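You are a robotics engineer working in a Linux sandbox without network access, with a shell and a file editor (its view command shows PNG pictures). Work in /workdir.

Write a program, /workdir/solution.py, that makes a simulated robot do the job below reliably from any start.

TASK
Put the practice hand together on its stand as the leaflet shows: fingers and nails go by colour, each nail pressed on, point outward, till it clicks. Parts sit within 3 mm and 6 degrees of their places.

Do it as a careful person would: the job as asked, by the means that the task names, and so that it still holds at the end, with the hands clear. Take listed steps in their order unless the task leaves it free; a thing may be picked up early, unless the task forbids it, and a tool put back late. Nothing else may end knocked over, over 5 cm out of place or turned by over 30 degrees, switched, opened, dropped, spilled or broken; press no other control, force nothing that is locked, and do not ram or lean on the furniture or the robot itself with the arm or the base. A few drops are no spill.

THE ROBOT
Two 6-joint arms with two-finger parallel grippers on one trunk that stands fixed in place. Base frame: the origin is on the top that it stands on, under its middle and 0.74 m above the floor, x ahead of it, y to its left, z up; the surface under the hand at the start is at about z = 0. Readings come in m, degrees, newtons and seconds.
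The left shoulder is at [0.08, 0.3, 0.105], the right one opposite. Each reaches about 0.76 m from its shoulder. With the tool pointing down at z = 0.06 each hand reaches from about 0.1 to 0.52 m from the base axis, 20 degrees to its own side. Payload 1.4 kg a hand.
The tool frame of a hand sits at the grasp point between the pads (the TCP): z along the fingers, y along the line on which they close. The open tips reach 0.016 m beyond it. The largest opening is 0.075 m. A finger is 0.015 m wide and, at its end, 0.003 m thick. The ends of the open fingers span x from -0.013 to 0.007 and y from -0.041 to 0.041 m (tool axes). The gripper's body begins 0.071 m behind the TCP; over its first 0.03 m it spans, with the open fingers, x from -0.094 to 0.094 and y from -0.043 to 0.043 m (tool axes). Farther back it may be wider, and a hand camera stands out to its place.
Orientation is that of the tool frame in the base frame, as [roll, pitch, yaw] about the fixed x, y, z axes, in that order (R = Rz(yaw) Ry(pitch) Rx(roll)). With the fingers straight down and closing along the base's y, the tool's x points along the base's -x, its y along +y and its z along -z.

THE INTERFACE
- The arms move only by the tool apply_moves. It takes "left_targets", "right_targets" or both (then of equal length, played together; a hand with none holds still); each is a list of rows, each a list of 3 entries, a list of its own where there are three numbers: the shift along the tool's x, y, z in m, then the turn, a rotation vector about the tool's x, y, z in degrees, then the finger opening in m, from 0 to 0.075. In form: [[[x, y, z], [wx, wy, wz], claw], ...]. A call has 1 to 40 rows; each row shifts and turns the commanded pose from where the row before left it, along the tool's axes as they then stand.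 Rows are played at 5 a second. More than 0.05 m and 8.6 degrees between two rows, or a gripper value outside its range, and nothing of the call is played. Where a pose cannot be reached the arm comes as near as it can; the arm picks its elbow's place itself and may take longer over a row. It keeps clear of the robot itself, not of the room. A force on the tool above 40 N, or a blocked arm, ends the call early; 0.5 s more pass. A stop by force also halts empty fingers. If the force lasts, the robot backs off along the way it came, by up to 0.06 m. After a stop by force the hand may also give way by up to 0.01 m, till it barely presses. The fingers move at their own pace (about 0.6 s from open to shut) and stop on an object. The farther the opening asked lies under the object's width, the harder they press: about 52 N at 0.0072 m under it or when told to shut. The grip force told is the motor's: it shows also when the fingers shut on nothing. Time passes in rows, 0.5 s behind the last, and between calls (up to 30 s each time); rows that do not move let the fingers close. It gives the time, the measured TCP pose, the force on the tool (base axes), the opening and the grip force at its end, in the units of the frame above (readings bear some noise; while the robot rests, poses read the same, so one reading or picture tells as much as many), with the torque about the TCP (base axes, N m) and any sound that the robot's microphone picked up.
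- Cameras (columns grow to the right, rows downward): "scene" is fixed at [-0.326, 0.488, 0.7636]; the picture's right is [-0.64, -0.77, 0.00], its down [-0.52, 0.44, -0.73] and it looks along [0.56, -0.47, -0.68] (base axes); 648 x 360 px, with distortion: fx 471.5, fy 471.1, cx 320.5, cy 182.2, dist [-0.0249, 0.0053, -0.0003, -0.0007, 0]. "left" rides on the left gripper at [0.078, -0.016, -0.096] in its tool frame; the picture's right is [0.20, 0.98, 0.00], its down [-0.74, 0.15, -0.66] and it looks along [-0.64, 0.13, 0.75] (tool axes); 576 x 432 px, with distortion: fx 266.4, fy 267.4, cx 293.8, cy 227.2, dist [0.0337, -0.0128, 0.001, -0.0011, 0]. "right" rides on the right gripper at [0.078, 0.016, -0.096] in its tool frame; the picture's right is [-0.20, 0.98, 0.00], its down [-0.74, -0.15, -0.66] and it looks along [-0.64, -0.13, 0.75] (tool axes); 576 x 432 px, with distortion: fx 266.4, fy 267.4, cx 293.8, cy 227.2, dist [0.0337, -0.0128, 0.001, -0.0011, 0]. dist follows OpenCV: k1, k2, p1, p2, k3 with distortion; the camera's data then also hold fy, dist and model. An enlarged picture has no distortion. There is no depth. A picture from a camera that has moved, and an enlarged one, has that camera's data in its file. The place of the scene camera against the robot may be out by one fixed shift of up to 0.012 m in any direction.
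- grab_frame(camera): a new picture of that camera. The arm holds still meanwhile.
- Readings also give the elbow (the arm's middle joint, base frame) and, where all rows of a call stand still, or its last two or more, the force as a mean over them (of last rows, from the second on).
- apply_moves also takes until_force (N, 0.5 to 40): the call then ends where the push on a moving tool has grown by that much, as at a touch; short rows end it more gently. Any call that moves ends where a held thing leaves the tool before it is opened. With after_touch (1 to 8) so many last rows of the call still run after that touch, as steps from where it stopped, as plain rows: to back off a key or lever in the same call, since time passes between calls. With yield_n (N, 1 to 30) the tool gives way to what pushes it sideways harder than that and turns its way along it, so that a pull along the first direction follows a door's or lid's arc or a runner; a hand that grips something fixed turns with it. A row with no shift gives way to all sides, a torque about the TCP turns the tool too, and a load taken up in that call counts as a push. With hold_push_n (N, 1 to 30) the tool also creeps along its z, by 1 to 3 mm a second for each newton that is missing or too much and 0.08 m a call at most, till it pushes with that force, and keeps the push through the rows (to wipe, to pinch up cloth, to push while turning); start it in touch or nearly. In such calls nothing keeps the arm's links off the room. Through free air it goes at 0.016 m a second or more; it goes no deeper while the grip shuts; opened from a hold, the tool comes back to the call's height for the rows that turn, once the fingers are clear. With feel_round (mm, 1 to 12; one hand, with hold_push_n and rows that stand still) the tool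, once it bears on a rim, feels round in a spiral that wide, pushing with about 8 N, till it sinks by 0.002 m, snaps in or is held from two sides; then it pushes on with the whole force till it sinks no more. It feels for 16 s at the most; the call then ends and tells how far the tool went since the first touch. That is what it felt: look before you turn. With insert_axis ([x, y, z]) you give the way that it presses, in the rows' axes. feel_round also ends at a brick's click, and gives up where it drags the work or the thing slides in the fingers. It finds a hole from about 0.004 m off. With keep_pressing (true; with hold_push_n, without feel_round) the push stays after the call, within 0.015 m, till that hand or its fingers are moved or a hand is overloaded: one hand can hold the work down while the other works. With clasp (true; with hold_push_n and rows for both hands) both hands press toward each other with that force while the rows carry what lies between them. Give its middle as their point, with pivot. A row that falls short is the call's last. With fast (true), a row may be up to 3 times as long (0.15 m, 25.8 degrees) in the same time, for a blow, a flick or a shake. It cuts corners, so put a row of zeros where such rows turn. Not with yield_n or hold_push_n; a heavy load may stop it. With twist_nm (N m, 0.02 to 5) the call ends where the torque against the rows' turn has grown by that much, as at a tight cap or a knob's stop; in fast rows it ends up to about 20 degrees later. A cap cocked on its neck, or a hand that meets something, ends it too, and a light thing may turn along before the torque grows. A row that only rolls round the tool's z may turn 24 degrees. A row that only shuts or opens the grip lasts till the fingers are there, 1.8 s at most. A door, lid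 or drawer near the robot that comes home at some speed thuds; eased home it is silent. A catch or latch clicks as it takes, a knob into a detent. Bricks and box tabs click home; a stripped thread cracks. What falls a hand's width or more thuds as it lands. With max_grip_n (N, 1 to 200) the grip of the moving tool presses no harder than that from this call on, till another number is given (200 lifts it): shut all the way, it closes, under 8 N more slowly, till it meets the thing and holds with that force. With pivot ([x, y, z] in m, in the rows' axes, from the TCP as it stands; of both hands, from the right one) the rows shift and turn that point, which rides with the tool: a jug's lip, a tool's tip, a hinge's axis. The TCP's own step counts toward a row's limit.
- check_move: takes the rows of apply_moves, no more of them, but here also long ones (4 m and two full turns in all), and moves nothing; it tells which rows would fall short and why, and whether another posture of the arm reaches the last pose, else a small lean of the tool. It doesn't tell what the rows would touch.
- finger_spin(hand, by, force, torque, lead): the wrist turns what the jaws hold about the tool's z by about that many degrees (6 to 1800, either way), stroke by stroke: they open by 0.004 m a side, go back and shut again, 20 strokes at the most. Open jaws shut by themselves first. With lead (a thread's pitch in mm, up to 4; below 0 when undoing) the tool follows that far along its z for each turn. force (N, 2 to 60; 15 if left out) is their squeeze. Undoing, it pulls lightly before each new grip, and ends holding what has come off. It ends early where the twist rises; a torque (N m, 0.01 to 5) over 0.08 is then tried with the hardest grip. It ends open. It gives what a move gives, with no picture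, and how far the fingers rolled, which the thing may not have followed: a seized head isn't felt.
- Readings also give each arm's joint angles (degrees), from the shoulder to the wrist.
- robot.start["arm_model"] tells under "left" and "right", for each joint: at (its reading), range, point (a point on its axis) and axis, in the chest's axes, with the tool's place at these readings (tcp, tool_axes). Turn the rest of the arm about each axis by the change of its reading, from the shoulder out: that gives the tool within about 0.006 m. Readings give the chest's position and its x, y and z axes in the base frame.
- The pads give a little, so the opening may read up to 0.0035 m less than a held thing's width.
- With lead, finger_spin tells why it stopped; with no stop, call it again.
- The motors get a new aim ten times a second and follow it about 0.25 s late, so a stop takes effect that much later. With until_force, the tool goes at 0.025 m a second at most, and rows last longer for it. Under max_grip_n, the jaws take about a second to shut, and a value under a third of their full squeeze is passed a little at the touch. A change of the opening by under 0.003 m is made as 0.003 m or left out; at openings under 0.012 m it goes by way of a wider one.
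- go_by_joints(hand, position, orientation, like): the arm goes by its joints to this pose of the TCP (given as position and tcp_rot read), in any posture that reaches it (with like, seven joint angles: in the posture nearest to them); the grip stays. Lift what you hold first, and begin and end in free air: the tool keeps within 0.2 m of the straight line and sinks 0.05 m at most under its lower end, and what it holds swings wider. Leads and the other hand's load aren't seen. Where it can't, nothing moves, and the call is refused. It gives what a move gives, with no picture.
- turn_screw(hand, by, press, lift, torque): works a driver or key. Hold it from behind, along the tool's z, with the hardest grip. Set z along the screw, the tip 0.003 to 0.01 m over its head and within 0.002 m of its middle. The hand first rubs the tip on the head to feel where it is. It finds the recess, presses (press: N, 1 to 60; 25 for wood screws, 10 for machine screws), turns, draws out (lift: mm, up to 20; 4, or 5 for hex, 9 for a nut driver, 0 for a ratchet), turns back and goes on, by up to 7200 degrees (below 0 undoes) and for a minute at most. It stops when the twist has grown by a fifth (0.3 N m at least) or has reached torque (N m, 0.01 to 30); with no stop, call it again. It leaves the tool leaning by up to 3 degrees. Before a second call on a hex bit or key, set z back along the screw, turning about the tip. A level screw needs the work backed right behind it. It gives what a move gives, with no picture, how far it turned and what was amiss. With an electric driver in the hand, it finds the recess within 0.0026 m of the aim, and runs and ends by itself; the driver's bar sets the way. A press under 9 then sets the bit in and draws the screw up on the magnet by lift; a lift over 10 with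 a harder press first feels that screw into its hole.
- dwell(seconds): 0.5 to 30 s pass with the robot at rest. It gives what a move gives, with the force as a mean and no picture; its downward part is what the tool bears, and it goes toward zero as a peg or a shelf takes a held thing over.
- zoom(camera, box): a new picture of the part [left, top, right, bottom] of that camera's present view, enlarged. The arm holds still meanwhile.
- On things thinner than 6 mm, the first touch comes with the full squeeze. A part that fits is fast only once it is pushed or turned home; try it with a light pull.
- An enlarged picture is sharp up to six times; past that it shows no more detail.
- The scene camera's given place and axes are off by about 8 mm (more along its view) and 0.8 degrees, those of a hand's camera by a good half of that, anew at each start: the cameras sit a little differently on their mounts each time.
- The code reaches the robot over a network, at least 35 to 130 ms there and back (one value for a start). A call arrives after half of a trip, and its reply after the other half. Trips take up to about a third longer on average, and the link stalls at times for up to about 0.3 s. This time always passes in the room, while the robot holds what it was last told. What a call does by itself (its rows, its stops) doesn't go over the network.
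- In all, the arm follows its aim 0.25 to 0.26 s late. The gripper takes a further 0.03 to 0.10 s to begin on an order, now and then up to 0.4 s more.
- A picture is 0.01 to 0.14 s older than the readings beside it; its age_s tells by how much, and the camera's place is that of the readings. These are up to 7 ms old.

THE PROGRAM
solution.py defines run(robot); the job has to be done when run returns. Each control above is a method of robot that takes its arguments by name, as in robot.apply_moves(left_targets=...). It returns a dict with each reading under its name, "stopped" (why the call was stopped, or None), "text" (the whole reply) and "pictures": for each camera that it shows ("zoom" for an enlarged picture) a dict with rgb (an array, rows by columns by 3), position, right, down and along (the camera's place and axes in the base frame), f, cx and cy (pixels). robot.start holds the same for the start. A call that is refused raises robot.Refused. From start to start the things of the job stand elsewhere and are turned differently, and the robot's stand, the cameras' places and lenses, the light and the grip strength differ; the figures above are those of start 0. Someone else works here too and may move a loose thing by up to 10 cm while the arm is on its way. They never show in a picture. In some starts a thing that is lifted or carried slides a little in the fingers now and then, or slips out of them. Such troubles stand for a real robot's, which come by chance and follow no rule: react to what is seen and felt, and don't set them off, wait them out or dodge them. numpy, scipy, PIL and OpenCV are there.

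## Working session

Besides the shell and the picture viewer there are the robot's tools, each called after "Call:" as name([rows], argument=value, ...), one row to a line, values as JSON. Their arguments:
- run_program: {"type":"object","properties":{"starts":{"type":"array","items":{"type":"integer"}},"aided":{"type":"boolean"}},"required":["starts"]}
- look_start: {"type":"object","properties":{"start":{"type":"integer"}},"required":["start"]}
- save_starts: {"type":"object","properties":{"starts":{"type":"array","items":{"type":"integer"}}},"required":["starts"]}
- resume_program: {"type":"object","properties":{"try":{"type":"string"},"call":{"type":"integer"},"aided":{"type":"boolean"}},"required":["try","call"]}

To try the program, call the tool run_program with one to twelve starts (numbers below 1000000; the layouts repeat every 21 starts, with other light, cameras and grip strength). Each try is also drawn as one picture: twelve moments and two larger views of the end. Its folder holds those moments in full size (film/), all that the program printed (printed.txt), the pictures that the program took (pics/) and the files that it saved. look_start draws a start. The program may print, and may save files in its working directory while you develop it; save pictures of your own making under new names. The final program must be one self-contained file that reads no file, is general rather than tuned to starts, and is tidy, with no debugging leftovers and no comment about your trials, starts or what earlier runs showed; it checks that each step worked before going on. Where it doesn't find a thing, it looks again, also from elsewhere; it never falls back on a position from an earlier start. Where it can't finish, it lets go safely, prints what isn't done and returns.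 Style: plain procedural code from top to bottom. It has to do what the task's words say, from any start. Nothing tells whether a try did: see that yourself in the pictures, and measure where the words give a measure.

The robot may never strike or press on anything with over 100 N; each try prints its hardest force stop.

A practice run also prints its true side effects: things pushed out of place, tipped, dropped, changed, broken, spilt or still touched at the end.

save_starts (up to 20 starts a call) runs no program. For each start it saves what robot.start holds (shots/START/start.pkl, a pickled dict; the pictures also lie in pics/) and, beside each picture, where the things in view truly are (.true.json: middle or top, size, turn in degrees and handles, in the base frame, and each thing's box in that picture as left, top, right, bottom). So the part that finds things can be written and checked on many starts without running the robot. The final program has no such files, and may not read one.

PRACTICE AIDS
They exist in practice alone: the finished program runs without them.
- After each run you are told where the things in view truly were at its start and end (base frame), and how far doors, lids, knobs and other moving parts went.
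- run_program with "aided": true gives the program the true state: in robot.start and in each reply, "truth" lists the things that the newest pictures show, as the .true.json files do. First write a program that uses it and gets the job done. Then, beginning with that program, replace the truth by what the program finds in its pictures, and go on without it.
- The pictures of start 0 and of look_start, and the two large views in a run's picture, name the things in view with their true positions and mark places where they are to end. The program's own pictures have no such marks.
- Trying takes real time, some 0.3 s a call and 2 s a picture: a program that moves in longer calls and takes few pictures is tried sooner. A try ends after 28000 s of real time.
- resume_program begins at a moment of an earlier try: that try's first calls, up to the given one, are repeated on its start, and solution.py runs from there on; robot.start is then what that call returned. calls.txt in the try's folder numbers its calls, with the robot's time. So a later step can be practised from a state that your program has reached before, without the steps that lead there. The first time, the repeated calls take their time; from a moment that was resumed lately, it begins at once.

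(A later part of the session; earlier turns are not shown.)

```bash
cd /workdir && cat src/70_room.py src/75_finding.py src/80_planning.py
```

```text
# ---------------------------------------------------------------- room to move

MAP_CORNER = np.array([-0.3, -0.9])
MAP_SIZE = np.array([1.3, 1.7])
FINE, COARSE = 2 * MM, 10 * MM
TRAVEL_GAP = 0.018
UNKNOWN_HEIGHT = 0.27


def cells_of(points, cell):
    """The map cells under points, as a pair of index arrays."""
    index = ((points[..., :2] - MAP_CORNER) / cell).astype(np.int32)
    return tuple(np.clip(index[..., axis], 0, round(MAP_SIZE[axis] / cell) - 1) for axis in (X, Y))


def map_points(cell):
    """The middles of all map cells, on the table."""
    xs, ys = (MAP_CORNER[axis] + (np.arange(round(MAP_SIZE[axis] / cell)) + 0.5) * cell for axis in (X, Y))
    return np.stack(np.broadcast_arrays(xs[:, None], ys, 0.0), -1)


def disc(radius):
    """Squared distances from the middle, in cells, and which of them lie within a radius."""
    steps = np.arange(-int(radius), int(radius) + 1)
    squares = steps[:, None] ** 2 + steps ** 2
    return squares, (squares <= radius ** 2).astype(np.uint8)


def height_map(job, ignored):
    """How high the known things stand over each fine cell."""
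    points = map_points(FINE)
    heights = np.zeros(points.shape[:2], np.float32)
    for body in job.bodies:
        if body.shape is None or body.pose is None or body.hand or any(body is other for other in ignored):
            continue
        for faces, corners in zip(body.shape.solids, body.shape.parts):
            rows, columns = cells_of(carry(body.pose, corners), FINE)
            patch = np.s_[rows.min():rows.max() + 1, columns.min():columns.max() + 1]
            planes = faces @ inverse(body.pose)
            levels = -(points[patch] @ planes[:, :3].T + planes[:, 3]) / (planes[:, Z] + 1e-9)
            top, bottom = levels[..., planes[:, Z] > -1e-9].min(-1), levels[..., planes[:, Z] <= -1e-9].max(-1)
            heights[patch] = np.maximum(heights[patch], np.where(top >= bottom, top, 0))
    return heights


def survey_room(job, ignored=()):
    """Height maps that the jaws, the gripper's body and the middles of the links have to stay above.

    The wary ones keep more distance from tall things.
    """
    heights = np.maximum(height_map(job, ignored), np.where(job.known, 0, UNKNOWN_HEIGHT).astype(np.float32))
    step = round(COARSE / FINE)
    squares, reach = disc(LINK_RADIUS / COARSE)
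    bulge = np.sqrt(np.maximum(LINK_RADIUS ** 2 - squares * COARSE ** 2, 0))
    jaws = cv2.dilate(heights, disc(1)[1])
    room = Record(heights=heights, jaws=np.where(jaws > 0, jaws, -3 * MM), body=[], links=[])
    for level in (heights, np.maximum(heights, cv2.dilate(heights * (heights > 0.04), disc(0.02 / FINE)[1]))):
        room.body.append(cv2.dilate(level, disc(4)[1]) + 3 * MM)
        coarse = level.reshape(len(level) // step, step, -1, step).max((1, 3))
        room.links.append(grey_dilation(coarse, footprint=reach, structure=bulge))
    return room


def arm_balls(arm, q):
    """Middles of balls that cover an arm at read joint angles, and its tool's pose.

    Of the balls, the first three lie next to the shoulder and the last three cover the gripper.
    """
    shoulder, elbow, _, neck, tool = true_links(arm, q)
    balls = [carry(shoulder, [(0, 0, z) for z in np.linspace(0, UPPER_ARM, 7)]),
             carry(elbow, [(x, 0, FOREARM[1]) for x in np.linspace(0.03, FOREARM[0], 5)]),
             carry(neck, [(-0.03, 0, 0.03), (0, 0, 0), (0.04, 0, 0)]),
             carry(tool, [(-0.06, 0, -0.08), (0.07, 0, -0.095), (-0.02, 0, -0.045)])]
    return np.concatenate(balls, -2), tool


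def clearance(room, arm, q, opening, cargo=None, wide=False):
    """How far an arm at read joint angles (n x 6) stays from things and itself: plainly, and warily (2 x n).

    Cargo is points in the tool frame. With wide, the jaws keep as far away as the gripper's body.
    """
    balls, tool = arm_balls(arm, q)
    jaws = jaw_points(opening) if cargo is None else np.vstack([jaw_points(opening), cargo])
    tests = [(balls[:, 3:-3], room.links, COARSE), (carry(tool, GRIPPER_POINTS), room.body, FINE),
             (carry(tool, jaws), room.body if wide else [room.jaws] * 2, FINE)]
    tests = [(points[..., Z], maps, cells_of(points, cell)) for points, maps, cell in tests]
    gaps = np.min([[(levels - heights[cells]).min(-1) for heights in maps] for levels, maps, cells in tests], 0)
    from_upper_arm = length(balls[:, -3:, None] - balls[:, None, :5]).min((1, 2)) - 1.8 * LINK_RADIUS
    from_other_shoulder = length((balls - arm.foot * (1, -1, 1))[..., :2]).min(-1) - 2.7 * LINK_RADIUS
    return np.minimum(gaps, np.minimum(from_upper_arm, from_other_shoulder))


def other_arm(job, arm):
    return next(each for each in job.arms if each is not arm)


def travel_gaps(job, room, arm, q):
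    """How far an arm at read joint angles (n x 6) stays from things and from the other arm (2 x n)."""
    other = other_arm(job, arm)
    apart = length(arm_balls(arm, q)[0][:, :, None] - arm_balls(other, other.q)[0]).min((1, 2)) - 2.6 * LINK_RADIUS
    cargo = None if arm.load is None else carry(arm.load.pose, arm.load.shape.points)
    return np.minimum(apart, clearance(room, arm, q, max(arm.opening, arm.grip), cargo, True))


def plan_travel(job, arm, goal):
    """Read joint angles to sweep through, so as to reach a goal without touching anything; or None."""
    room, ends = survey_room(job), np.array([arm.q, goal])
    end_tips, end_gaps = links(arm.base, ends)[-1][:, :3, 3], travel_gaps(job, room, arm, ends)

    def open_way(start, end):
        """The gap may shrink toward the two ends of the whole way, as far as it is small there."""
        q = np.linspace(start, end, int(np.abs(end - start).max() / (1.5 * DEG)) + 3)
        away = length(links(arm.base, q)[-1][:, None, :3, 3] - end_tips)
        needed = np.minimum((end_gaps[..., None, :] + 0.15 * away).min(-1) - 2 * MM, TRAVEL_GAP)
        needed[1] = np.where(((away < 0.08) & (end_gaps[1] < end_gaps[0])).any(-1), -1, needed[1])
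        return bool((travel_gaps(job, room, arm, q) > needed).all())

    if open_way(*ends):
        return [goal]
    count = 1000
    stops = arm.q + job.random.choice([0, 0, 0.25, 0.5, 0.75, 1, 1], (count, 1)) * (goal - arm.q)
    stops += job.random.uniform(0, 1, (count, 1)) ** 2 * (0, 1, 1, 1, 0, 0) * (PERCH - stops)
    stops += job.random.normal(0, 12 * DEG, (count, 6)) * job.random.uniform(0, 1.5, (count, 1))
    stops = stops[(joint_room(stops) > 0) & (travel_gaps(job, room, arm, stops)[0] > TRAVEL_GAP)]
    trees = [[[end]] for end in ends]
    for stop in stops[np.argsort(effort(stops - arm.q) + effort(stops - goal))[:400]]:
        joins = []
        for tree in trees:
            nearest = sorted(tree[1:], key=lambda way: effort(way[-1] - stop))[:2]
            joins.append(next((way for way in tree[:1] + nearest if open_way(way[-1], stop)), None))
            tree += [joins[-1] + [stop]] if joins[-1] else []
        if all(joins):
            return joins[0][1:] + [stop] + joins[1][::-1]
    return None


def effort(turns):
    return length(turns * (1, 1.5, 1, 0.6, 0.5, 0.3))


def pass_through(job, arm, stops):
    follow(job, arm, np.vstack([sweep(arm, start, end) for start, end in zip([arm.q] + stops, stops)]))


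def travel(job, arm, goal):
    """Go to read joint angles through free air."""
    stops = plan_travel(job, arm, goal)
    if stops is None:
        raise Setback(f"the {arm.side} arm finds no free way")
    pass_through(job, arm, stops)


def park(job, arm):
    """Draw an arm up and turn it a little outward, away from the other arm's work."""
    rest = PERCH + (np.sign(arm.foot[Y]) * 25 * DEG, 0, 0, 0, 0, 0)
    if arm.load is None and np.abs(arm.q - rest).max() > 3 * DEG:
        travel(job, arm, rest)


def take_vantage(job, arm, points, distance, used=(), steepness=50 * DEG):
    """Go to where an arm's camera sees points from about a distance and from none of the used directions."""
    count, middle, room = 3000, points.mean(0), survey_room(job)
    turns, tilts, leans, across, up, away = job.random.uniform(
        (-np.pi, -1, -0.8, -0.4, -0.6, 0.8), (np.pi, 0.6, 0.8, 0.4, -0.25, 1.6), (count, 6)).T
    axes = spin(Z, turns) @ DOWN @ spin(Y, tilts) @ spin(X, leans)
    sights = unit(np.c_[across, up, np.ones(count)]) * (away * distance)[:, None]
    tools = shift(*(middle - carry(axes @ arm.camera.pose, sights[:, None])[:, 0]).T) @ axes
    q = readings_for(arm, tools)
    usable = joint_room(q) > 0
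    usable[usable] = travel_gaps(job, room, arm, q[usable])[1] > 0.03
    q, away, eyes = q[usable], away[usable], (tools[usable] @ arm.camera.pose)[:, :3, 3]
    directions = unit(eyes - middle)
    costs = 0.3 * effort(q - arm.q) + 2 * np.abs(away - 1) + 2 * np.abs(np.arcsin(directions[:, Z]) - steepness)
    costs += sum(3 * np.exp(-(length(directions - direction) / 0.6) ** 2) for direction in used)
    for k in np.argsort(costs)[:30]:
        stops = in_sight(job, eyes[k], middle + [(0, 0, 0.03)], [arm.jaws]).all() and plan_travel(job, arm, q[k])
        if stops:
            pass_through(job, arm, stops)
            return directions[k]
    return None


# ---------------------------------------------------------------- finding things

NAIL_AT_REST = shift(z=5.9 * MM) @ spin(X, -24 * DEG)


def rests_of(body):
    """The ways in which a thing can lie on a level top."""
    if body.kind == "nail":
        rolled = [shift(z=height * MM) @ spin(Y, side * roll * DEG)
                  for height, roll in ((5, 42), (6.2, 170)) for side in (-1, 1)]
        return [NAIL_AT_REST, shift(z=TAB_DEPTH * MM)] + rolled
    return [np.eye(4)]


def try_guesses(job, view, body, guesses, spreads):
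    """Fit each guess at a body's pose to a view, and add the fit's quality to its score."""
    for guess in guesses:
        assume(job, body, guess.pose, spreads)
        expected, _, prior = sighting(job, view.camera, body)
        fit = fit_outline(job, view, body, expected, prior)
        if fit:
            guess.pose = view.pose @ fit.pose
            guess.score += fit.quality - 0.005 * fit.surprise ** 2
    guesses.sort(key=lambda guess: -guess.score)


# ---------------------------------------------------------------- choosing grasps
# Few grasps reach both where a part lies and its seat. Where none does, the part is put down on a
# free spot and taken anew, by either hand. Costs count in such steps.

STANDOFF = 0.06
PAD = np.array([1.1, 0, 9.5]) * MM
# By kind: the part's width and the jaws' squeeze in N; how far it is lifted, how high it
# hovers before it is seated, how far it may then be rolled, and the point of it that goes in first.
HANDLING = {
    "palm": Record(width=0.046, squeeze=30, rise=0.026, hover=0.020, roll=6 * DEG, key=(0, 0, 0)),
    "finger": Record(width=0.017, squeeze=30, rise=0.028, hover=0.024, roll=16 * DEG, key=(0, 0, 0)),
    "nail": Record(width=0.015, squeeze=50, rise=0.024, hover=0.0083, roll=4 * DEG,
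                   key=(0, TAB_MIDDLE * MM, -TAB_DEPTH * MM))}


def opening_for(width):
    return 1.28 * width + 7 * MM


def jaw_poses(turns, tilts, leans, width):
    """Tool poses round a thing of some width at the origin, with the jaws' lowest corner level with it.

    A tilt is about the closing line and lifts the camera; a lean is across it and lifts one jaw.
    """
    depth = 6 * MM * (np.cos(tilts) + np.abs(np.sin(tilts)))
    height = np.abs(np.sin(leans)) * width / 2
    return shift(z=height) @ spin(Z, turns) @ spin(X, leans) @ shift(z=depth) @ DOWN @ spin(Y, tilts) @ shift(*-PAD)


def grasps_of(body):
    """Tool poses in a part's frame that take it across its width, and what each costs for its lean."""
    if body.kind == "palm":
        places, most_tilt, most_lean = (-45, -54, -62), 36, 0
    elif body.kind == "finger":
        places, most_tilt, most_lean = (0.55 * SLOT_PLACES[body.colour] + 3,), 36, 32
    else:
        places, most_tilt, most_lean = (-2.5,), 54, 32
    places, turns, tilts, leans = combinations(places, (-90, 90), np.arange(-most_tilt, most_tilt + 1, 9),
                                               np.arange(-most_lean, most_lean + 1, 8))
    floors = np.minimum(0.6 - 0.2 * np.abs(leans), -0.8) - np.abs(tilts) / 45 if body.kind == "nail" else 2.5
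    tools = shift(0, places * MM, floors * MM) @ jaw_poses(turns * DEG, tilts * DEG, leans * DEG, HANDLING[body.kind].width)
    gripper = carry(tools, np.vstack([jaw_points(HANDLING[body.kind].width + 5 * MM), GRIPPER_POINTS]))
    fits = (gap_to_shape(body, gripper) > 0).all(-1) | (body.kind != "palm")
    return Record(tools=tools[fits], costs=((leans / 16) ** 2 * 0.6 + np.abs(places - places[0]) / 60)[fits])


def gap_to_shape(body, points):
    return np.min([gap_to(faces, points) for faces in body.shape.solids], 0)


def strain(room, arm, body, tools, reserve=0.0):
    """What it costs an arm to work on a part at tool poses: endless where it is out of reach or blocked."""
    flat, handling = tools.reshape(-1, 4, 4), HANDLING[body.kind]
    q = readings_for(arm, np.stack([flat, raised(flat, handling.rise)]))
    spare = joint_room(q).min(0) + reserve
    gaps = np.full((2, len(flat)), -1.0)
    for index in np.array_split(np.flatnonzero(spare > 0), len(flat) // 4000 + 1):
        gaps[:, index] = clearance(room, arm, q[0, index], opening_for(handling.width)) + reserve / DEG * MM
    costs = np.exp(-np.abs(spare) / (3 * DEG)) + 0.5 * np.exp(-np.abs(gaps[0]) / (1.5 * MM)) + (gaps[1] < 0)
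    costs += 0.3 * ((np.arcsin(flat[:, Z, X]) - 8 * DEG) / (40 * DEG)) ** 4
    return np.where(gaps[0] > 0, costs, np.inf).reshape(tools.shape[:-2])


def seat_of(body):
    return place_of(body.parent) @ body.seat


def seats_for(body):
    """The seat on the parent, also rolled a little either way, and what each roll costs."""
    handling, shares = HANDLING[body.kind], np.linspace(-1, 1, 5)
    key = shift(*handling.key)
    return body.seat @ key @ spin(Y, shares * handling.roll) @ inverse(key), 1.2 * shares ** 2


def seat_costs(room, arm, body, grasps, reserve=0.0):
    """What it costs an arm to seat a part that it holds by any of some grasps (seats x grasps)."""
    seats, costs = seats_for(body)
    tools = (place_of(body.parent) @ seats)[:, None] @ grasps
    tilts, leans = np.arcsin(grasps[:, Z, X]), np.arcsin(grasps[:, Z, Y])
    fussiness = 1.2 if body.kind == "nail" else 0.3
    costs = costs[:, None] + fussiness * (((tilts - 5 * DEG) / (28 * DEG)) ** 2 + (leans / (20 * DEG)) ** 4)
    blind = grasps[:, Y, X] * (-1 if body.kind == "palm" else 1) > 0
    return costs + 0.4 * blind + strain(room, arm, body, tools, reserve)


def family_of(job, body):
    """A body and all that sits on it."""
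    return [body] + [each for part in job.parts if part.parent is body and part.seated for each in family_of(job, part)]


def free_spots(job, room, body, count):
    """Poses in which a part could lie on bare table, well away from all else."""
    crowded = cv2.dilate(((room.heights > 0) | ~job.table).astype(np.uint8), disc(0.016 / FINE)[1])
    crowded |= cv2.distanceTransform((room.heights < 0.04).astype(np.uint8), cv2.DIST_L2, 5) * FINE < 0.07
    places = map_points(FINE)[crowded == 0]
    places = places[np.min([length(places - arm.foot) for arm in job.arms], 0) < 0.55]
    places = places[job.random.integers(len(places), size=6 * count)]
    spots = shift(*places.T) @ spin(Z, job.random.uniform(-np.pi, np.pi, len(places))) @ rests_of(body)[0]
    return spots[~crowded[cells_of(carry(spots, body.shape.points), FINE)].any(-1)][:count]


def plan_for(job, body):
    """What it costs to finish a part from each grasp of each arm, and from each of some free spots."""
    grasps, family = grasps_of(body), family_of(job, body)
    room, seat_room = survey_room(job, family), survey_room(job, family + [body.parent] * (body.kind == "nail"))
    spots = free_spots(job, room, body, 60000 // len(grasps.tools))[:600]
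    held = np.array([seat_costs(seat_room, arm, body, grasps.tools).min(0) for arm in job.arms])
    at_spots = np.stack([strain(room, arm, body, spots[:, None] @ grasps.tools) for arm in job.arms], 1)
    for _ in range(3):
        lying = np.sort((at_spots + grasps.costs + held).reshape(len(spots), -1), 1)[:, :2].mean(1) + 1
        held = np.minimum(held, (at_spots + lying[:, None, None]).min(0))
    return Record(room=room, seat_room=seat_room, grasps=grasps.tools, spots=spots, held=held + grasps.costs, lying=lying)


def pick_costs(job, plan, body, poses):
    """What it costs to finish a part that lies at poses (... x 4 x 4), by each arm and grasp (... x 2 x grasps)."""
    return np.stack([strain(plan.room, arm, body, poses[..., None, :, :] @ plan.grasps) for arm in job.arms], -2) + plan.held


def best_hold(job, body):
    """The arm and the grasp that work best on a part at its seat."""
    grasps, room = grasps_of(body), survey_room(job, family_of(job, body) + [body.parent] * (body.kind == "nail"))
    costs = np.array([seat_costs(room, arm, body, grasps.tools, JOINT_RESERVE / 2)[2] + grasps.costs for arm in job.arms])
    return cheapest(job, costs, grasps.tools)


def cheapest(job, costs, grasps):
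    """The arm and grasp with the least cost; after setbacks, chance has a growing say."""
    costs = costs + 0.3 * job.setbacks * job.random.uniform(size=costs.shape)
    which, grasp = np.unravel_index(costs.argmin(), costs.shape)
    if not np.isfinite(costs[which, grasp]):
        raise Setback("neither arm can reach")
    return job.arms[which], grasps[grasp]
```

```bash
cd /workdir && cat src/85_handling.py src/86_helping.py src/90_job.py src/95_run.py
```

```text
# ---------------------------------------------------------------- handling

def reaches(arm, tool):
    return joint_room(readings_for(arm, tool)) > -JOINT_RESERVE / 2


def come_over(job, arm, body, tool):
    """Travel to above a tool pose for a part, as far back as the arm can reach."""
    park(job, other_arm(job, arm))
    low = raised(tool, HANDLING[body.kind].rise)
    stands = [each for each in (raised(low, 0.025), low @ shift(z=-0.025)) if reaches(arm, each)]
    travel(job, arm, path_through(arm, (stands + [low])[:1])[0])


def rise(job, arm, height):
    """Lift the tool straight up, or draw it back where the arm cannot reach that."""
    tool = tool_pose(arm)
    ways = [raised(tool, height), raised(tool @ shift(z=-height / 2), height / 2), tool @ shift(z=-height)]
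    for way in [each for each in ways if reaches(arm, each)][:1]:
        glide(job, arm, way, 0.008)


def expect(job, arm, body):
    """Look at a thing that the next move depends on."""
    if not look_at(job, arm.camera, body):
        body.seen = False
        raise Setback(f"the {body.name} is not where it was")


def check_load(job, arm):
    """Measure how a part lies in the jaws, where it may have slid or swung."""
    body = arm.load
    for slide in (1, 4):
        loosen(job, body, slide * spread(0.8, 0.05, 0.8, 0.6, 3, 0.3), PAD)
        if look_at(job, arm.camera, body):
            return True
    return False


def take_hold(job, arm, body, width):
    """Shut the jaws on a part that lies between them and is about so wide there."""
    set_opening(job, arm, 0.0, HANDLING[body.kind].squeeze)
    say('shut', arm.opening * 1000, tr(body))
    if not 0.7 * width - 2 * MM < arm.opening < width + 4 * MM:
        body.seen = False
        raise Setback(f"the jaws missed the {body.name}")
    arm.width, body.seated = arm.opening, False
    attach(job, body, arm, spread(0.8, 0.5, 0.8, 6, 3, 3))
    middle = carry(inverse(body.pose), [PAD])[0] * (0, 1, 0) + middle_of(body) * (0, 0, 1)
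    body.pose = shift(y=-carry(body.pose, [middle])[0, Y]) @ body.pose
    if body.kind == "palm":
        body.shape = palm_shape(arm.opening / MM)


def reach_down(job, arm, body, grasp, opening, short):
    """Bring the jaws by eye to a pose in a part's frame, but for the last short way down."""
    arm.grip = opening
    come_over(job, arm, body, body.pose @ grasp)
    expect(job, arm, body)
    glide(job, arm, raised(body.pose @ grasp, HANDLING[body.kind].rise))
    look_at(job, arm.camera, body)
    glide(job, arm, raised(body.pose @ grasp, short + MM), 0.006)
    home_in(job, arm, PAD, carry(body.pose @ grasp, [PAD])[0] + short * UP, 0.5 * MM if body.kind == "nail" else MM)


def pick(job, arm, body, grasp, width):
    reach_down(job, arm, body, grasp, opening_for(width), 0)
    take_hold(job, arm, body, width)
    rise(job, arm, HANDLING[body.kind].rise)
    check_load(job, arm)


def let_go(job, arm):
    """Open the jaws, rise clear of the part and see how it lies."""
    body = arm.load
    set_opening(job, arm, min(arm.width + (0.02 if body.kind == "palm" else 0.009), WIDE_OPEN))
    detach(job, arm, np.zeros(6))
    loosen(job, body, spread(1, 1, 2, 4, 4, 3), spot_at(arm, PAD))
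    review(job, arm, body)


def review(job, arm, body):
    """Rise clear of a part that was worked on, and look at it."""
    rise(job, arm, HANDLING[body.kind].rise)
    set_opening(job, arm, max(arm.grip, 0.05))
    body.seen = look_at(job, arm.camera, body)


def put_down(job, arm, spot):
    body = arm.load
    come_over(job, arm, body, spot @ inverse(body.pose))
    check_load(job, arm)
    glide(job, arm, raised(spot @ inverse(body.pose), 0.01))
    glide(job, arm, spot @ inverse(body.pose), 0.003, free=False)
    let_go(job, arm)


def share_in_view(job, arm, q, body):
    """What share of a body's marks, the sharp ones counting most, an arm's camera would see at joint angles."""
    present, arm.q = arm.q, q
    view = Record(**{**vars(arm.camera), "pose": place_of(arm.camera)})
    line = outline(job, view, body, inverse(view.pose) @ body.pose)
    arm.q = present
    return np.sum(line.noise ** -2.0) / sum(part.count * part.noise ** -2 for part in body.shape.marks)


def approach_seat(job, arm, seat):
    """Come over a seat, on the way looking at its parent from a place where the load does not hide it."""
    body = arm.load
    park(job, other_arm(job, arm))
    steps = job.random.uniform(-1, 1, (400, 6)) * spread(110, 110, 20, 15, 15, 20) * np.linspace(0, 1, 400)[:, None] ** 0.6
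    q = readings_for(arm, raised(nudged(place_of(body.parent) @ seat @ inverse(body.pose), steps), 0.05))
    usable = joint_room(q) > 0
    usable[usable] = travel_gaps(job, survey_room(job), arm, q[usable])[0] > 0.012
    tried = np.flatnonzero(usable)[::usable.sum() // 50 + 1]
    if len(tried):
        shares = np.array([share_in_view(job, arm, q[k], body.parent) for k in tried])
        best = tried[np.argmax(np.sqrt(np.minimum(shares, 0.5)) - 2 * length(steps[tried, :3]) - 0.2 * length(steps[tried, 3:]))]
        say('peek', body.name, '%.2f' % shares[0], 'best %.0f' % (1000 * length(steps[best, :3])), '%.2f' % shares[tried == best][0])
        travel(job, arm, q[best])
        expect(job, arm, body.parent)
    come_over(job, arm, body, place_of(body.parent) @ seat @ inverse(body.pose))


def aim_at_seat(job, arm, seat):
    """Bring the held part from above its parent to just over a seat on it, by eye."""
    body = arm.load
    handling = HANDLING[body.kind]

    def goal():
        return place_of(body.parent) @ seat

    glide(job, arm, raised(goal() @ inverse(body.pose), handling.rise))
    check_load(job, arm)
    look_at(job, arm.camera, body.parent)
    glide(job, arm, raised(goal() @ inverse(body.pose), handling.hover + MM), 0.006)
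    for again in (True, False):
        key, drop = carry(body.pose, [handling.key])[0], 2.5 * MM
        home_in(job, arm, key, carry(raised(goal(), handling.hover - drop), [handling.key])[0], 0.25 * MM, drop)
        if again:
            look_at(job, arm.camera, body.parent)
    return key


def offset_of(body):
    """How far a part is shifted and turned from its seat, in the seat's axes."""
    key = shift(*HANDLING[body.kind].key)
    return step_between(key, inverse(seat_of(body)) @ place_of(body) @ key)


def set_in(job, arm, seat):
    """Lower the held palm onto its pins, or the held finger into its socket."""
    body = arm.load
    key = aim_at_seat(job, arm, seat)
    sink(job, arm, 6 * MM)
    glide(job, arm, raised(place_of(body.parent) @ seat @ inverse(body.pose), -MM), 0.003, free=False)
    press(job, arm, key, (3, 6))
    loosen(job, body, spread(1, 0.1, 1, 1, 5, 1), PAD)
    look_at(job, arm.camera, body)
    say('set in', mmdeg(offset_of(body)), toff(body))
    if offset_of(body)[Z] > 0.01:
        raise Setback(f"the {body.name} did not go in")
    let_go(job, arm)


def press_on(job, arm, seat):
    """Press the held nail's tab into its finger's slot, trying a little to each side if it stands on the rim."""
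    body = arm.load
    for across, along in ((0, 0), (0, 0), (0.7, 0), (-0.7, 0), (0, 0.8), (0, -0.8)):
        key = aim_at_seat(job, arm, shift(across * MM, along * MM) @ seat)
        sink(job, arm, 3 * MM)
        _, settled = press(job, arm, key, (3,))
        body.clicked, depth = press(job, arm, key, (6, 10, 14, 18, 22))
        say('pressed', across, along, body.clicked, 'settled %.1f depth %.1f' % (settled * 1000, depth * 1000), mmdeg(offset_of(body)), toff(body))
        if body.clicked or depth > 3 * MM:
            let_go(job, arm)
            return
        loosen(job, body.parent, spread(0.2, 0.2, 0.1, 0.3, 0.3, 0.5))
    raise Setback(f"the {body.name} did not go in")


def press_home(job, body):
    """Push a nail that stands in its slot down with the jaws' ends until it clicks."""
    arm, grasp = best_hold(job, body)
    reach_down(job, arm, body, raised(grasp, 7 * MM), 6 * MM, 3 * MM)
    sink(job, arm, 3 * MM)
    body.clicked, _ = press(job, arm, TIP, range(4, 37, 4))
    loosen(job, body, spread(0.5, 0.5, 3, 3, 3, 1))
    loosen(job, body.parent, spread(0.2, 0.2, 0.1, 0.3, 0.3, 1))
    review(job, arm, body)


def straighten(job, body):
    """Swivel a finger in its socket until it points the way it should."""
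    arm, grasp = best_hold(job, body)
    reach_down(job, arm, body, grasp, opening_for(HANDLING["finger"].width), 0)
    look_at(job, arm.camera, body.parent)
    take_hold(job, arm, body, HANDLING["finger"].width)
    check_load(job, arm)
    glide(job, arm, seat_of(body) @ inverse(body.pose), 0.003, free=False)
    home_in(job, arm, PAD, carry(seat_of(body) @ inverse(body.pose), [PAD])[0], 0.5 * MM)
    let_go(job, arm)


def deliver(job, plan, arm):
    """Seat the held part, or else put it down where a better grasp can take it."""
    body = arm.load
    grasp = inverse(body.pose)
    seating = seat_costs(plan.seat_room, arm, body, grasp[None], JOINT_RESERVE / 2)[:, 0]
    resting = strain(plan.room, arm, body, plan.spots @ grasp, JOINT_RESERVE / 2) + np.minimum(plan.lying, 50)
    resting += 2 * length(plan.spots[:, :3, 3] - place_of(body)[:3, 3])
    say('deliver', euler(grasp), 'seat', seating.min().round(1), 'rest', resting.min().round(1), plan.spots[resting.argmin(), :2, 3] * 1000)
    if not np.isfinite(min(seating.min(), resting.min())):
        let_go(job, arm)
    elif resting.min() < seating.min() + 2 * arm.misses:
        put_down(job, arm, plan.spots[resting.argmin()])
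    else:
        seat = seats_for(body)[0][seating.argmin()]
        arm.misses += 1
        approach_seat(job, arm, seat)
        (press_on if body.kind == "nail" else set_in)(job, arm, seat)
    arm.misses = 0


# ---------------------------------------------------------------- parts that lie badly

def turn_over(job, plan, body):
    """Pick up a nail that lies on its back by its tab, and hand it to the other arm, which takes it as usual."""
    turns, tilts, leans = combinations((-90, 90), np.arange(-27, 28, 9), (-8, 0, 8))
    pinches = shift(0, TAB_MIDDLE * MM, -MM) @ spin(Y, np.pi) @ jaw_poses(turns * DEG, tilts * DEG, leans * DEG, 0.01)
    costs = np.array([strain(plan.room, arm, body, body.pose @ pinches) for arm in job.arms])
    giver, pinch = cheapest(job, costs + (tilts / 20) ** 2 + (leans / 16) ** 2, pinches)
    pick(job, giver, body, pinch, TAB_WIDTH * MM)
    hand_over(job, plan, giver)


def meeting(job, plan, giver, taker):
    """Where a held nail can change hands, low over the table, and the grasp by which it is then taken."""
    body, count = giver.load, 30000
    places = job.random.uniform((0.2, -0.12, 0.04), (0.5, 0.12, 0.12), (count, 3))
    poses = nudged(shift(*places.T), np.c_[0 * places, Rotation.random(count, random_state=job.random).as_rotvec()])
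    q = readings_for(giver, poses @ np.array([inverse(body.pose), inverse(body.pose) @ shift(z=-STANDOFF)])[:, None])
    usable = joint_room(q).min(0) > 6 * DEG
    usable[usable] = clearance(plan.room, giver, q[0, usable], 0.01, wide=True)[1] > 0.025
    poses = poses[usable]
    facing = (body.pose @ plan.grasps)[:, Z, Z]
    suits = (facing < np.cos(125 * DEG)) & (np.abs(plan.grasps[:, Z, Y]) < 0.01)
    grasps, costs = plan.grasps[suits], plan.held[job.arms.index(taker)][suits] + 2 * facing[suits]
    q = readings_for(taker, poses[:, None] @ np.array([grasps, grasps @ shift(z=-STANDOFF)])[:, None])
    usable = joint_room(q).min(0) > 6 * DEG
    usable[usable] = clearance(plan.room, taker, q[0, usable], 0.025, wide=True)[1] > 0.025
    costs = np.where(usable, costs + 25 * poses[:, None, Z, 3], np.inf)
    if not np.isfinite(costs).any():
        raise Setback("the hands cannot meet")
    pose, grasp = np.unravel_index(costs.argmin(), costs.shape)
    return poses[pose], grasps[grasp]


def hand_over(job, plan, giver):
    body, taker = giver.load, other_arm(job, giver)
    pose, grasp = meeting(job, plan, giver, taker)
    travel(job, giver, readings_for(giver, pose @ inverse(body.pose)))
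    check_load(job, giver)
    taker.grip = opening_for(HANDLING["nail"].width)
    travel(job, taker, readings_for(taker, place_of(body) @ grasp @ shift(z=-STANDOFF)))
    for back in (0.025, 0.001):
        expect(job, taker, body)
        glide(job, taker, place_of(body) @ grasp @ shift(z=-back), 0.006)
    look_at(job, taker.camera, body)
    home_in(job, taker, PAD, carry(place_of(body) @ grasp, [PAD])[0], 0.5 * MM)
    take_hold(job, taker, body, HANDLING["nail"].width)
    giver.load = None
    set_opening(job, giver, opening_for(TAB_WIDTH * MM))
    glide(job, giver, tool_pose(giver) @ shift(z=-STANDOFF), 0.006)
    check_load(job, taker)


def route_from(job, room, start):
    """Points along which the palm can slide over bare table until it is well within an arm's reach."""
    points, step = map_points(COARSE), round(COARSE / FINE)
    space = cv2.distanceTransform(((room.heights == 0) & job.table).astype(np.uint8), cv2.DIST_L2, 5)[::step, ::step] * FINE
    tolls = 1 + (np.maximum(0.13 - space, 0) / 0.012) ** 2
    away = np.min([length(points - arm.foot) for arm in job.arms], 0)
    arrival = 5 * tolls + 3000 * np.maximum(np.abs(away - 0.36) - 0.11, 0)
    moves = np.argwhere(disc(2.3)[1]) - 2
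    costs = arrival
    for _ in range(40):
        options = np.array([np.roll(costs, -move, (0, 1)) + tolls * length(move) + 0.01 for move in moves])
        costs = np.minimum(arrival, options.min(0))
    cells = [np.array(cells_of(start, COARSE))]
    while costs[tuple(cells[-1])] < arrival[tuple(cells[-1])] and len(cells) < 40:
        cells.append(cells[-1] + moves[options[:, cells[-1][0], cells[-1][1]].argmin()])
    return (np.array(cells) - cells[0]) * COARSE @ np.eye(2, 3)


def hook_tools(room, arm, points):
    """Tool poses that keep a corner of the shut jaws at points, as upright as the arm can for as many as it can."""
    turns, tilts, leans = combinations(np.arange(-120, 121, 15) * DEG, np.array([-35, -25, -15]) * DEG, np.arange(-60, 61, 5) * DEG)
    bearings = np.arctan2(*(points - arm.foot).T[[Y, X]])
    stances = spin(Z, turns) @ spin(X, leans) @ DOWN @ spin(Y, tilts) @ shift(*-CORNER)
    tools = (shift(*points.T) @ spin(Z, bearings))[:, None] @ stances
    q = readings_for(arm, np.stack([tools, raised(tools, 0.02)]))
    usable = joint_room(q).min(0) > 2 * DEG
    usable[usable] = clearance(room, arm, q[0, usable], 0.0)[0] > 6 * MM
    counts = np.cumprod(usable, 0).sum(0)
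    costs = np.arccos(-stances[:, Z, Z]) + tilts - 0.1 * np.minimum(counts, 8) + 9 * (counts < 2)
    best = costs.argmin()
    return costs[best], tools[:counts[best], best]


def drag(job, plan, body):
    """Hook a corner of the jaws into a hole of a palm that no grasp reaches, and draw it nearer."""
    route = route_from(job, plan.room, body.pose[:3, 3])[:9]
    hollows = [(0, y, PALM_TOP - 2) for y in HOLES] + [(x, y, PALM_TOP - 5) for x, y, _ in SOCKETS.values()]
    options = []
    for hollow in np.array(hollows) * MM:
        for arm in job.arms:
            cost, tools = hook_tools(plan.room, arm, carry(body.pose, [hollow]) + route)
            options.append((cost + 4 * length(hollow) + 0.1 * job.setbacks * job.random.uniform(), arm, hollow, tools))
    _, arm, hollow, tools = min(options, key=lambda option: option[0])
    if len(tools) < 2:
        raise Setback(f"the {body.name} is out of reach")
    say('drag', arm.side, hollow * 1000, len(tools), euler(tools[0]), joints_for(arm.base, tools[0]) / DEG, route[len(tools) - 1] * 1000)
    hold = inverse(body.pose) @ tools[0]
    reach_down(job, arm, body, hold, 0.0, 5 * MM)
    tools = body.pose @ hold @ inverse(tools[0]) @ tools
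    sink(job, arm, 5 * MM)
    push(job, arm, [tool_pose(arm)] * 2, CORNER, -H.force * UP)
    say('touch', mmdeg(step_between(tools[0], tool_pose(arm))), tr(body))
    for start, end in zip(tools, tools[1:]):
        push(job, arm, line_between(start, end, 0.006), CORNER, H.pull * unit((end - start)[:3, 3]) - H.force * UP)
        say('dragging', mmdeg(step_between(end, tool_pose(arm))), spot_at(arm, CORNER) * 1000, tr(body))
    push(job, arm, [tool_pose(arm)] * 2, CORNER, 0 * UP)
    body.pose, body.seen = shift(*(spot_at(arm, CORNER) - carry(body.pose, [hollow])[0])[:2]) @ body.pose, False
    rise(job, arm, 0.03)

# ---------------------------------------------------------------- the job

def new_camera(job, name):
    picture = job.robot.start["pictures"][name]
    camera = new_body(job, name, "camera")
    camera.focal, camera.centre = picture["f"], np.array([picture["cx"], picture["cy"]])
    camera.size = np.array(picture["rgb"].shape[1::-1], float)
    camera.nominal = picture_pose(picture)
    return camera


def new_arm(job, side, foot):
    start = job.robot.start
    read, base = read_pose(start, side), shift(*foot, SHOULDER_HEIGHT)
    opening = float(np.clip(start[side + "_opening"], 0, WIDE_OPEN))
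    q = joints_for(base, read)
    arm = Record(side=side, foot=np.r_[foot, 0], base=base, q=q, aim=q, lags=np.outer((-1, 1), FRICTION_BAND),
                 play=np.zeros(6), errors=np.r_[np.zeros(12), USUAL_FOOTING], opening=opening, grip=opening,
                 slots=claim_slots(job, np.r_[BIAS_SPREAD, SLACK_SPREAD, FOOTING_SPREAD]), load=None, width=0.0, misses=0)
    arm.jaws = new_body(job, side + " jaws", "jaws")
    assume(job, arm.jaws, np.eye(4), np.zeros(6), arm)
    arm.camera = new_camera(job, side)
    arm.camera.nominal = inverse(read) @ arm.camera.nominal
    assume(job, arm.camera, arm.camera.nominal, spread(5, 5, 5, 0.4, 0.4, 0.4), arm)
    return arm


def new_job(robot):
    job = Record(robot=robot, covariance=np.zeros((0, 0)), bodies=[], clicks=0, setbacks=0,
                 random=np.random.default_rng(0))
    job.known = np.ones(map_points(FINE).shape[:2], bool)
    job.arms = [new_arm(job, "left", (0.06, 0.3)), new_arm(job, "right", (0.06, -0.3))]
    job.scene = new_camera(job, "scene")
    assume(job, job.scene, job.scene.nominal, spread(10, 10, 10, 0.7, 0.7, 0.7))
    job.trunk = new_body(job, "trunk", "trunk", trunk_shape())
    job.trunk.pose = np.eye(4)
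    job.leaflet = new_body(job, "leaflet", "leaflet", leaflet_shape())
    job.stand = new_body(job, "stand", "stand", stand_shape())
    job.holder = new_body(job, "tip holder", "holder", holder_shape())
    job.palm = new_body(job, "palm", "palm", palm_shape())
    job.fingers = [new_body(job, colour + " finger", "finger", finger_shape(colour), colour) for colour in COLOURS]
    job.nails = [new_body(job, colour + " nail", "nail", nail_shape(colour), colour) for colour in COLOURS]
    job.palm.parent, job.palm.seat = job.stand, seat_on_stand()
    for finger, nail in zip(job.fingers, job.nails):
        finger.parent, finger.seat = job.palm, seat_on_palm(finger.colour)
        nail.parent, nail.seat = finger, seat_on_finger(nail.colour)
    job.parts = [job.palm] + job.fingers + job.nails
    return job



def advance(job, body):
    """Take the next step with a part. True once it is seen in its place."""
    for each in (body.parent, body):
        if not each.seen and not each.hand:
            find(job, each)
    offset = offset_of(body)
    body.seated = not body.hand and length(offset[:2]) < 4 * MM and offset[Z] < 6.5 * MM and length(offset[3:5]) < 14 * DEG
    body.clicked &= body.seated
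    say('advance', body.name, mmdeg(offset), 'seated', body.seated, 'clicked', body.clicked, tr(body))
    if body.seated and body.kind == "nail" and not body.clicked:
        press_home(job, body)
    elif body.seated and body.kind == "finger" and abs(offset[5]) > 2 * DEG:
        straighten(job, body)
    elif body.seated and (body.clicked or offset[Z] < 3 * MM):
        return True
    else:
        move(job, body)
    return False


def move(job, body):
    plan = plan_for(job, body)
    if not body.hand and body.pose[Z, Z] < -0.5 and body.kind == "nail":
        turn_over(job, plan, body)
    elif not body.hand:
        costs = pick_costs(job, plan, body, body.pose)
        if not np.isfinite(costs).any() and body.kind == "palm":
            drag(job, plan, body)
            return
        arm, grasp = cheapest(job, costs, plan.grasps)
        say('pick', arm.side, euler(grasp), 'cost %.1f' % costs.min())
        pick(job, arm, body, grasp, HANDLING[body.kind].width)
    elif (body.pose[Z, Z] > 0) and body.kind == "nail":
        hand_over(job, plan, body.hand)
    deliver(job, plan, body.hand)


def recover(job):
    """Free the hands from whatever they touch."""
    for arm in job.arms:
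        if tool_pose(arm)[Z, 3] < 0.08:
            if arm.load is None and arm.grip == 0:
                set_opening(job, arm, arm.opening + 8 * MM)
            rise(job, arm, 0.03)


def install(job, body):
    job.setbacks = 0
    for _ in range(14):
        try:
            if advance(job, body):
                return True
        except Setback as setback:
            say('SETBACK', setback)
            job.setbacks += 1
            try:
                recover(job)
            except Setback as setback:
                say('SETBACK', setback)
    return False
```

```bash
cd /workdir && cat hx.py ex.py sol_chain.py build.py ed.py lg.sh
```

```text
"dev harness: the program's source plus logging"
import glob,os,sys,time,pickle
SRC=os.environ.get('SRC','/workdir/src')
exec(compile(''.join(open(f).read() for f in sorted(glob.glob(SRC+'/*.py'))),'/workdir/v/all.py','exec'),globals())
np.set_printoptions(precision=1,suppress=True,linewidth=200)
H=Record(calls=0,n=0,truth={},t=0,log=None,save=True,views=[],quiet=False,force=6,pull=2)
def say(*a):
    if H.log is None:H.log=open('log.txt','w')
    print('[%.0f]'%H.t,*a,file=H.log,flush=True)
def mmdeg(v):return np.r_[v[:3]/MM,v[3:]/DEG]
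class Spy:
    def __init__(s,r):s.r=r;s.start=r.start;s.Refused=r.Refused;s.note(r.start)
    def note(s,r):
        for o in r.get('truth') or []:H.truth[o['name']]=o
        H.t=r.get('t',H.t);return r
    def __getattr__(s,k):
        def f(**kw):
            H.calls+=1;r=s.note(getattr(s.r,k)(**kw))
            if r.get('stopped'):say('STOPPED',r['stopped'])
            for l in r['text'].split('\n'):
                if not l.startswith(('left_','right_','t:','chest','left joints allow','right joints allow')) and k not in('zoom','grab_frame') and l.strip() and l!=r.get('stopped'):say('TEXT',l[:200])
            return r
        return f
def overlay(job,view,body,pose,col=(0,255,255),im=None):
    if im is None:im=np.ascontiguousarray((255*view.image[:,:,::-1]**.75).astype(np.uint8))
    line=outline(job,view,body,pose)
    for u in project(view,carry(pose,line.points)):cv2.circle(im,tuple(int(round(x*8)) for x in u),9,col,-1,cv2.LINE_AA,3)
    return im
_fit=fit_outline
def fit_outline(job,view,body,expected,prior,start=None):
    f=_fit(job,view,body,expected,prior,start)
    if H.quiet:return f
    H.n+=1
    if f:say('fit',H.n,view.camera.name,body.name,'m%.2f n%d s%.1f'%(f.match,f.count,f.surprise),mmdeg(step_between(view.pose@expected,view.pose@f.pose)))
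    else:say('fit',H.n,view.camera.name,body.name,None)
    if H.save:
        im=overlay(job,view,body,expected,(255,0,0))
        if f:overlay(job,view,body,f.pose,im=im)
        cv2.imwrite('f%03d.jpg'%H.n,im)
        if f and H.save==2:pickle.dump(dict(image=(view.image*255+.5).astype(np.uint8),focal=view.focal,centre=view.centre,size=view.size,pose=view.pose,name=body.name,rel=f.pose,match=f.match,held=body.hand is not None),open('f%03d.pkl'%H.n,'wb'))
    return f
def snap(job,camera,points=None,margin=.02):
    v=take_view(job,camera) if points is None else view_of(job,camera,np.array(points),margin);H.n+=1
    cv2.imwrite('f%03d.jpg'%H.n,(255*v.image[:,:,::-1]**.75).astype(np.uint8));say('snap',H.n);return v
def tname(b):return {'stand':'hand stand','holder':'tip holder','palm':'practice palm','leaflet':'leaflet'}.get(b.kind) or b.colour+(' almond nail' if b.kind=='nail' else ' ball thumb' if b.colour=='red' else ' ball finger')
def tpose(b):
    o=H.truth[tname(b)];T=shift(*o['centre'])@spin(Z,o['yaw']*DEG)
    if b.kind=='nail':return T@(spin(X,-o['tilt']*DEG) if o['tilt']<35 else spin(Y,o['tilt']*DEG))
    T=T@shift(z=-o['size'][2]/2)
    if b.kind=='palm':return T@shift(.0072,.0029)
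    if b.kind=='finger':return T@shift(0,-o['size'][1]/2+.0064)
    return T
def tdiff(b):return mmdeg(step_between(tpose(b),place_of(b)))

def jump(job,arm,T):
    q=readings_for(arm,T);assert joint_room(q)>-.05,q/DEG
    return follow(job,arm,sweep(arm,arm.q,q))
def _pack(v,job):
    if isinstance(v,Record):
        for i,a in enumerate(job.arms):
            if v is a:return ('@arm',i)
        for i,b in enumerate(job.bodies):
            if v is b:return ('@body',i)
        return ('@rec',{k:_pack(x,job) for k,x in vars(v).items() if not callable(x)})
    if isinstance(v,list):return [_pack(x,job) for x in v]
    if isinstance(v,dict):return {k:_pack(x,job) for k,x in v.items() if k not in('pictures','arm_model')}
    return v
def _unpack(v,job):
    if isinstance(v,tuple) and len(v)==2 and isinstance(v[0],str) and v[0][:1]=='@':
        return job.arms[v[1]] if v[0]=='@arm' else job.bodies[v[1]] if v[0]=='@body' else Record(**_unpack(v[1],job))
    if isinstance(v,list):return [_unpack(x,job) for x in v]
    if isinstance(v,dict):return {k:_unpack(x,job) for k,x in v.items()}
    return v
def checkpoint(job):
    d=lambda r,skip:{k:_pack(v,job) for k,v in vars(r).items() if k not in skip}
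    pickle.dump(dict(job=d(job,('robot','bodies','arms')),arms=[d(a,()) for a in job.arms],bodies=[d(b,('shape',)) for b in job.bodies],truth=H.truth,n=H.n),open('ck%d.pkl'%H.calls,'wb'));say('CHECKPOINT',H.calls)
def restore(robot,path):
    s=pickle.load(open('/workdir/runs/'+path,'rb'))
    job=new_job(Record(start=pickle.load(open('/workdir/shots/0/start.pkl','rb'))));job.robot=robot and Spy(robot)
    for r,d in zip([job]+job.arms+job.bodies,[s['job']]+s['arms']+s['bodies']):vars(r).update(_unpack(d,job))
    H.truth=s['truth'];H.n=s['n'];H.calls=int(path.split('ck')[-1][:-4]);return job
def hull_table(job):
    pts=[corners_of(b) for b in job.parts+[job.stand,job.holder] if b.pose is not None]+[np.array([[.06,.4,0],[.06,-.4,0],[0,0,0]])]
    r,c=cells_of(np.vstack(pts),FINE);m=np.zeros(map_points(FINE).shape[:2],np.uint8)
    cv2.fillConvexPoly(m,cv2.convexHull(np.c_[c,r].astype(np.int32)),1);job.table=cv2.dilate(m,disc(25)[1])>0
def tr(b):
    o=H.truth[tname(b)];return 'T %s yaw %d tilt %d'%(np.array(o['centre'])*1000,o['yaw'],o['tilt'])
def euler(P):return np.r_[P[:3,3]/MM,Rotation.from_matrix(P[:3,:3]).as_euler('ZXY',degrees=True)]
def toff(b):
    if b.parent is None:return ''
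    o=H.truth[tname(b)];S=tpose(b.parent)@b.seat;P=tpose(b)
    return 'TRUE off %s tilt %d'%(mmdeg(step_between(np.eye(4),inverse(S)@P))[[0,1,2,5]],o['tilt'])
H.obs=[];_learn=learn;_note=note_joints
def learn(job,camera,body,seen,information):
    a=camera.hand
    if a is not None:H.obs.append(dict(side=a.side,q=a.q.copy(),play=a.play,ways=getattr(a,'ways',np.zeros(6)).copy(),name=body.name,kind=body.kind,seen=seen,info=information,held=body.hand is not None,n=H.n,t=H.t,load=a.load and a.load.name,
        true=tpose(body) if body.kind!='jaws' and tname(body) in H.truth else None,nominal=camera.nominal,mount=camera.pose.copy(),aim=a.aim.copy()))
    _learn(job,camera,body,seen,information)
def note_joints(job,arm,path):
    w=getattr(arm,'ways',np.zeros(6));b=arm.q
    for q in np.atleast_2d(path):w=np.clip(w+(q-b)/(.15*DEG),-1,1);b=q
    arm.ways=w;_note(job,arm,path)
def dump():pickle.dump(H.obs,open('obs.pkl','wb'))
from hx import *
import hx,traceback
def begin(robot):
    job=new_job(Spy(robot))
    say('leaflet',H.truth['leaflet']['centre'],H.truth['leaflet']['yaw'])
    for a in job.arms:
        follow(job,a,sweep(a,a.q,np.r_[a.q[0],LOOKOUT[1:]]));calibrate_camera(job,a)
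        pass_through(job,a,[PERCH,PERCH+(np.sign(a.foot[Y])*25*DEG,0,0,0,0,0)])
    snap(job,job.scene)
    say('leaflet',H.truth['leaflet']['centre'],H.truth['leaflet']['yaw'])
    for a in job.arms:snap(job,a.camera)
    for b in [job.leaflet,job.stand,job.holder]+job.parts:
        if tname(b) in H.truth:assume(job,b,tpose(b),spread(3,3,.3,.3,.3,2) if b.kind!='nail' else spread(3,3,1,3,3,3));b.seen=True
    for n in job.nails:
        if H.truth[tname(n)]['tilt']!=24 or H.truth[tname(n)]['centre'][2]>.007:n.seen=False
    hull_table(job)
    for a in job.arms[::-1]:
        near=sorted(job.fingers,key=lambda b:abs(length(b.pose[:2,3]-a.foot[:2])-.33))[:2]
        tour(job,a,near+near+[job.stand])
    say('leaflet',H.truth['leaflet']['centre'],H.truth['leaflet']['yaw'])
    return job
def tour(job,a,bs,dist=.22):
    park(job,other_arm(job,a));used=[]
    for b in bs:
        d=take_vantage(job,a,corners_of(b),dist,used)
        if d is not None:used.append(d);look_at(job,a.camera,b)
def identify(job,a,b,n=3):
    o=H.truth[tname(b)];c=np.array(o['centre']);gs=[]
    for k,r in enumerate(rests_of(b)):
        for t in (0,np.pi):
            P=spin(Z,o['yaw']*DEG+t)@r;P[:3,3]=c;gs.append(Record(pose=P,score=0,tag='%d/%d'%(k,t)))
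    used=[];save=H.save
    for k in range(n):
        d=take_vantage(job,a,c[None],.18,used,40*DEG);used+=[d]*(d is not None);assume(job,b,gs[0].pose,spread(3,3,3,10,10,10))
        v=view_of(job,a.camera,corners_of(b),.012);H.save=False;H.quiet=True
        try_guesses(job,v,b,gs,spread(2,2,2,8,8,8) if k==0 else spread(1.5,1.5,1.5,4,4,4));H.save=save;H.quiet=False
        say('guesses',b.name,[(g.tag,round(g.score,2)) for g in gs[:5]])
        assume(job,b,gs[0].pose,spread(2,2,2,3,3,3));observe(job,v,b)
    say('identified',b.name,euler(b.pose),tr(b))
def find(job,b):
    if not hasattr(job.robot.r,'w'):snap(job,job.scene)
    a=min(job.arms,key=lambda a:abs(length(tpose(b)[:2,3]-a.foot[:2])-.33)+(a.load is not None));park(job,other_arm(job,a))
    if b.kind=='nail':identify(job,a,b,2)
    else:assume(job,b,tpose(b),spread(3,3,.3,.3,.3,2));tour(job,a,[b,b],.28)
    b.seen=True
hx.find=find
def do(job,parts):
    for b in parts:
        try:ok=install(job,b)
        except Exception:say('EXC',traceback.format_exc()[-900:]);return
        say('DONE' if ok else 'FAILED',b.name,toff(b));checkpoint(job)
        if not ok:return
import sys; sys.path.insert(0,'/workdir')
from ex import *
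def run(robot):
    job=begin(robot);checkpoint(job)
    do(job,job.parts)
import glob,sys
s=''.join(open(f).read() for f in sorted(glob.glob('/workdir/src/*.py'))).rstrip()+'\n'
open('/workdir/v/all.py','w').write(s)
if len(sys.argv)>1:open(sys.argv[1],'w').write(s)
def sub(name,*pairs):
    import glob
    p=name if '/' in name or name.endswith('.py') else glob.glob('/workdir/src/%s*.py'%name)[0]
    s=open(p).read()
    for a,b in zip(pairs[::2],pairs[1::2]):
        assert a in s,(p,a);s=s.replace(a,b)
    open(p,'w').write(s)
#!/bin/bash
# short view of a log
grep -v "] fit\|] snap\|dragging\|CHECKPOINT\|] guesses\|] shut\|leaflet \[" runs/$1/log.txt | cut -c1-${3:-150} | sed 's/seated False clicked False //' | sed -n "${2:-1,200}p"
```

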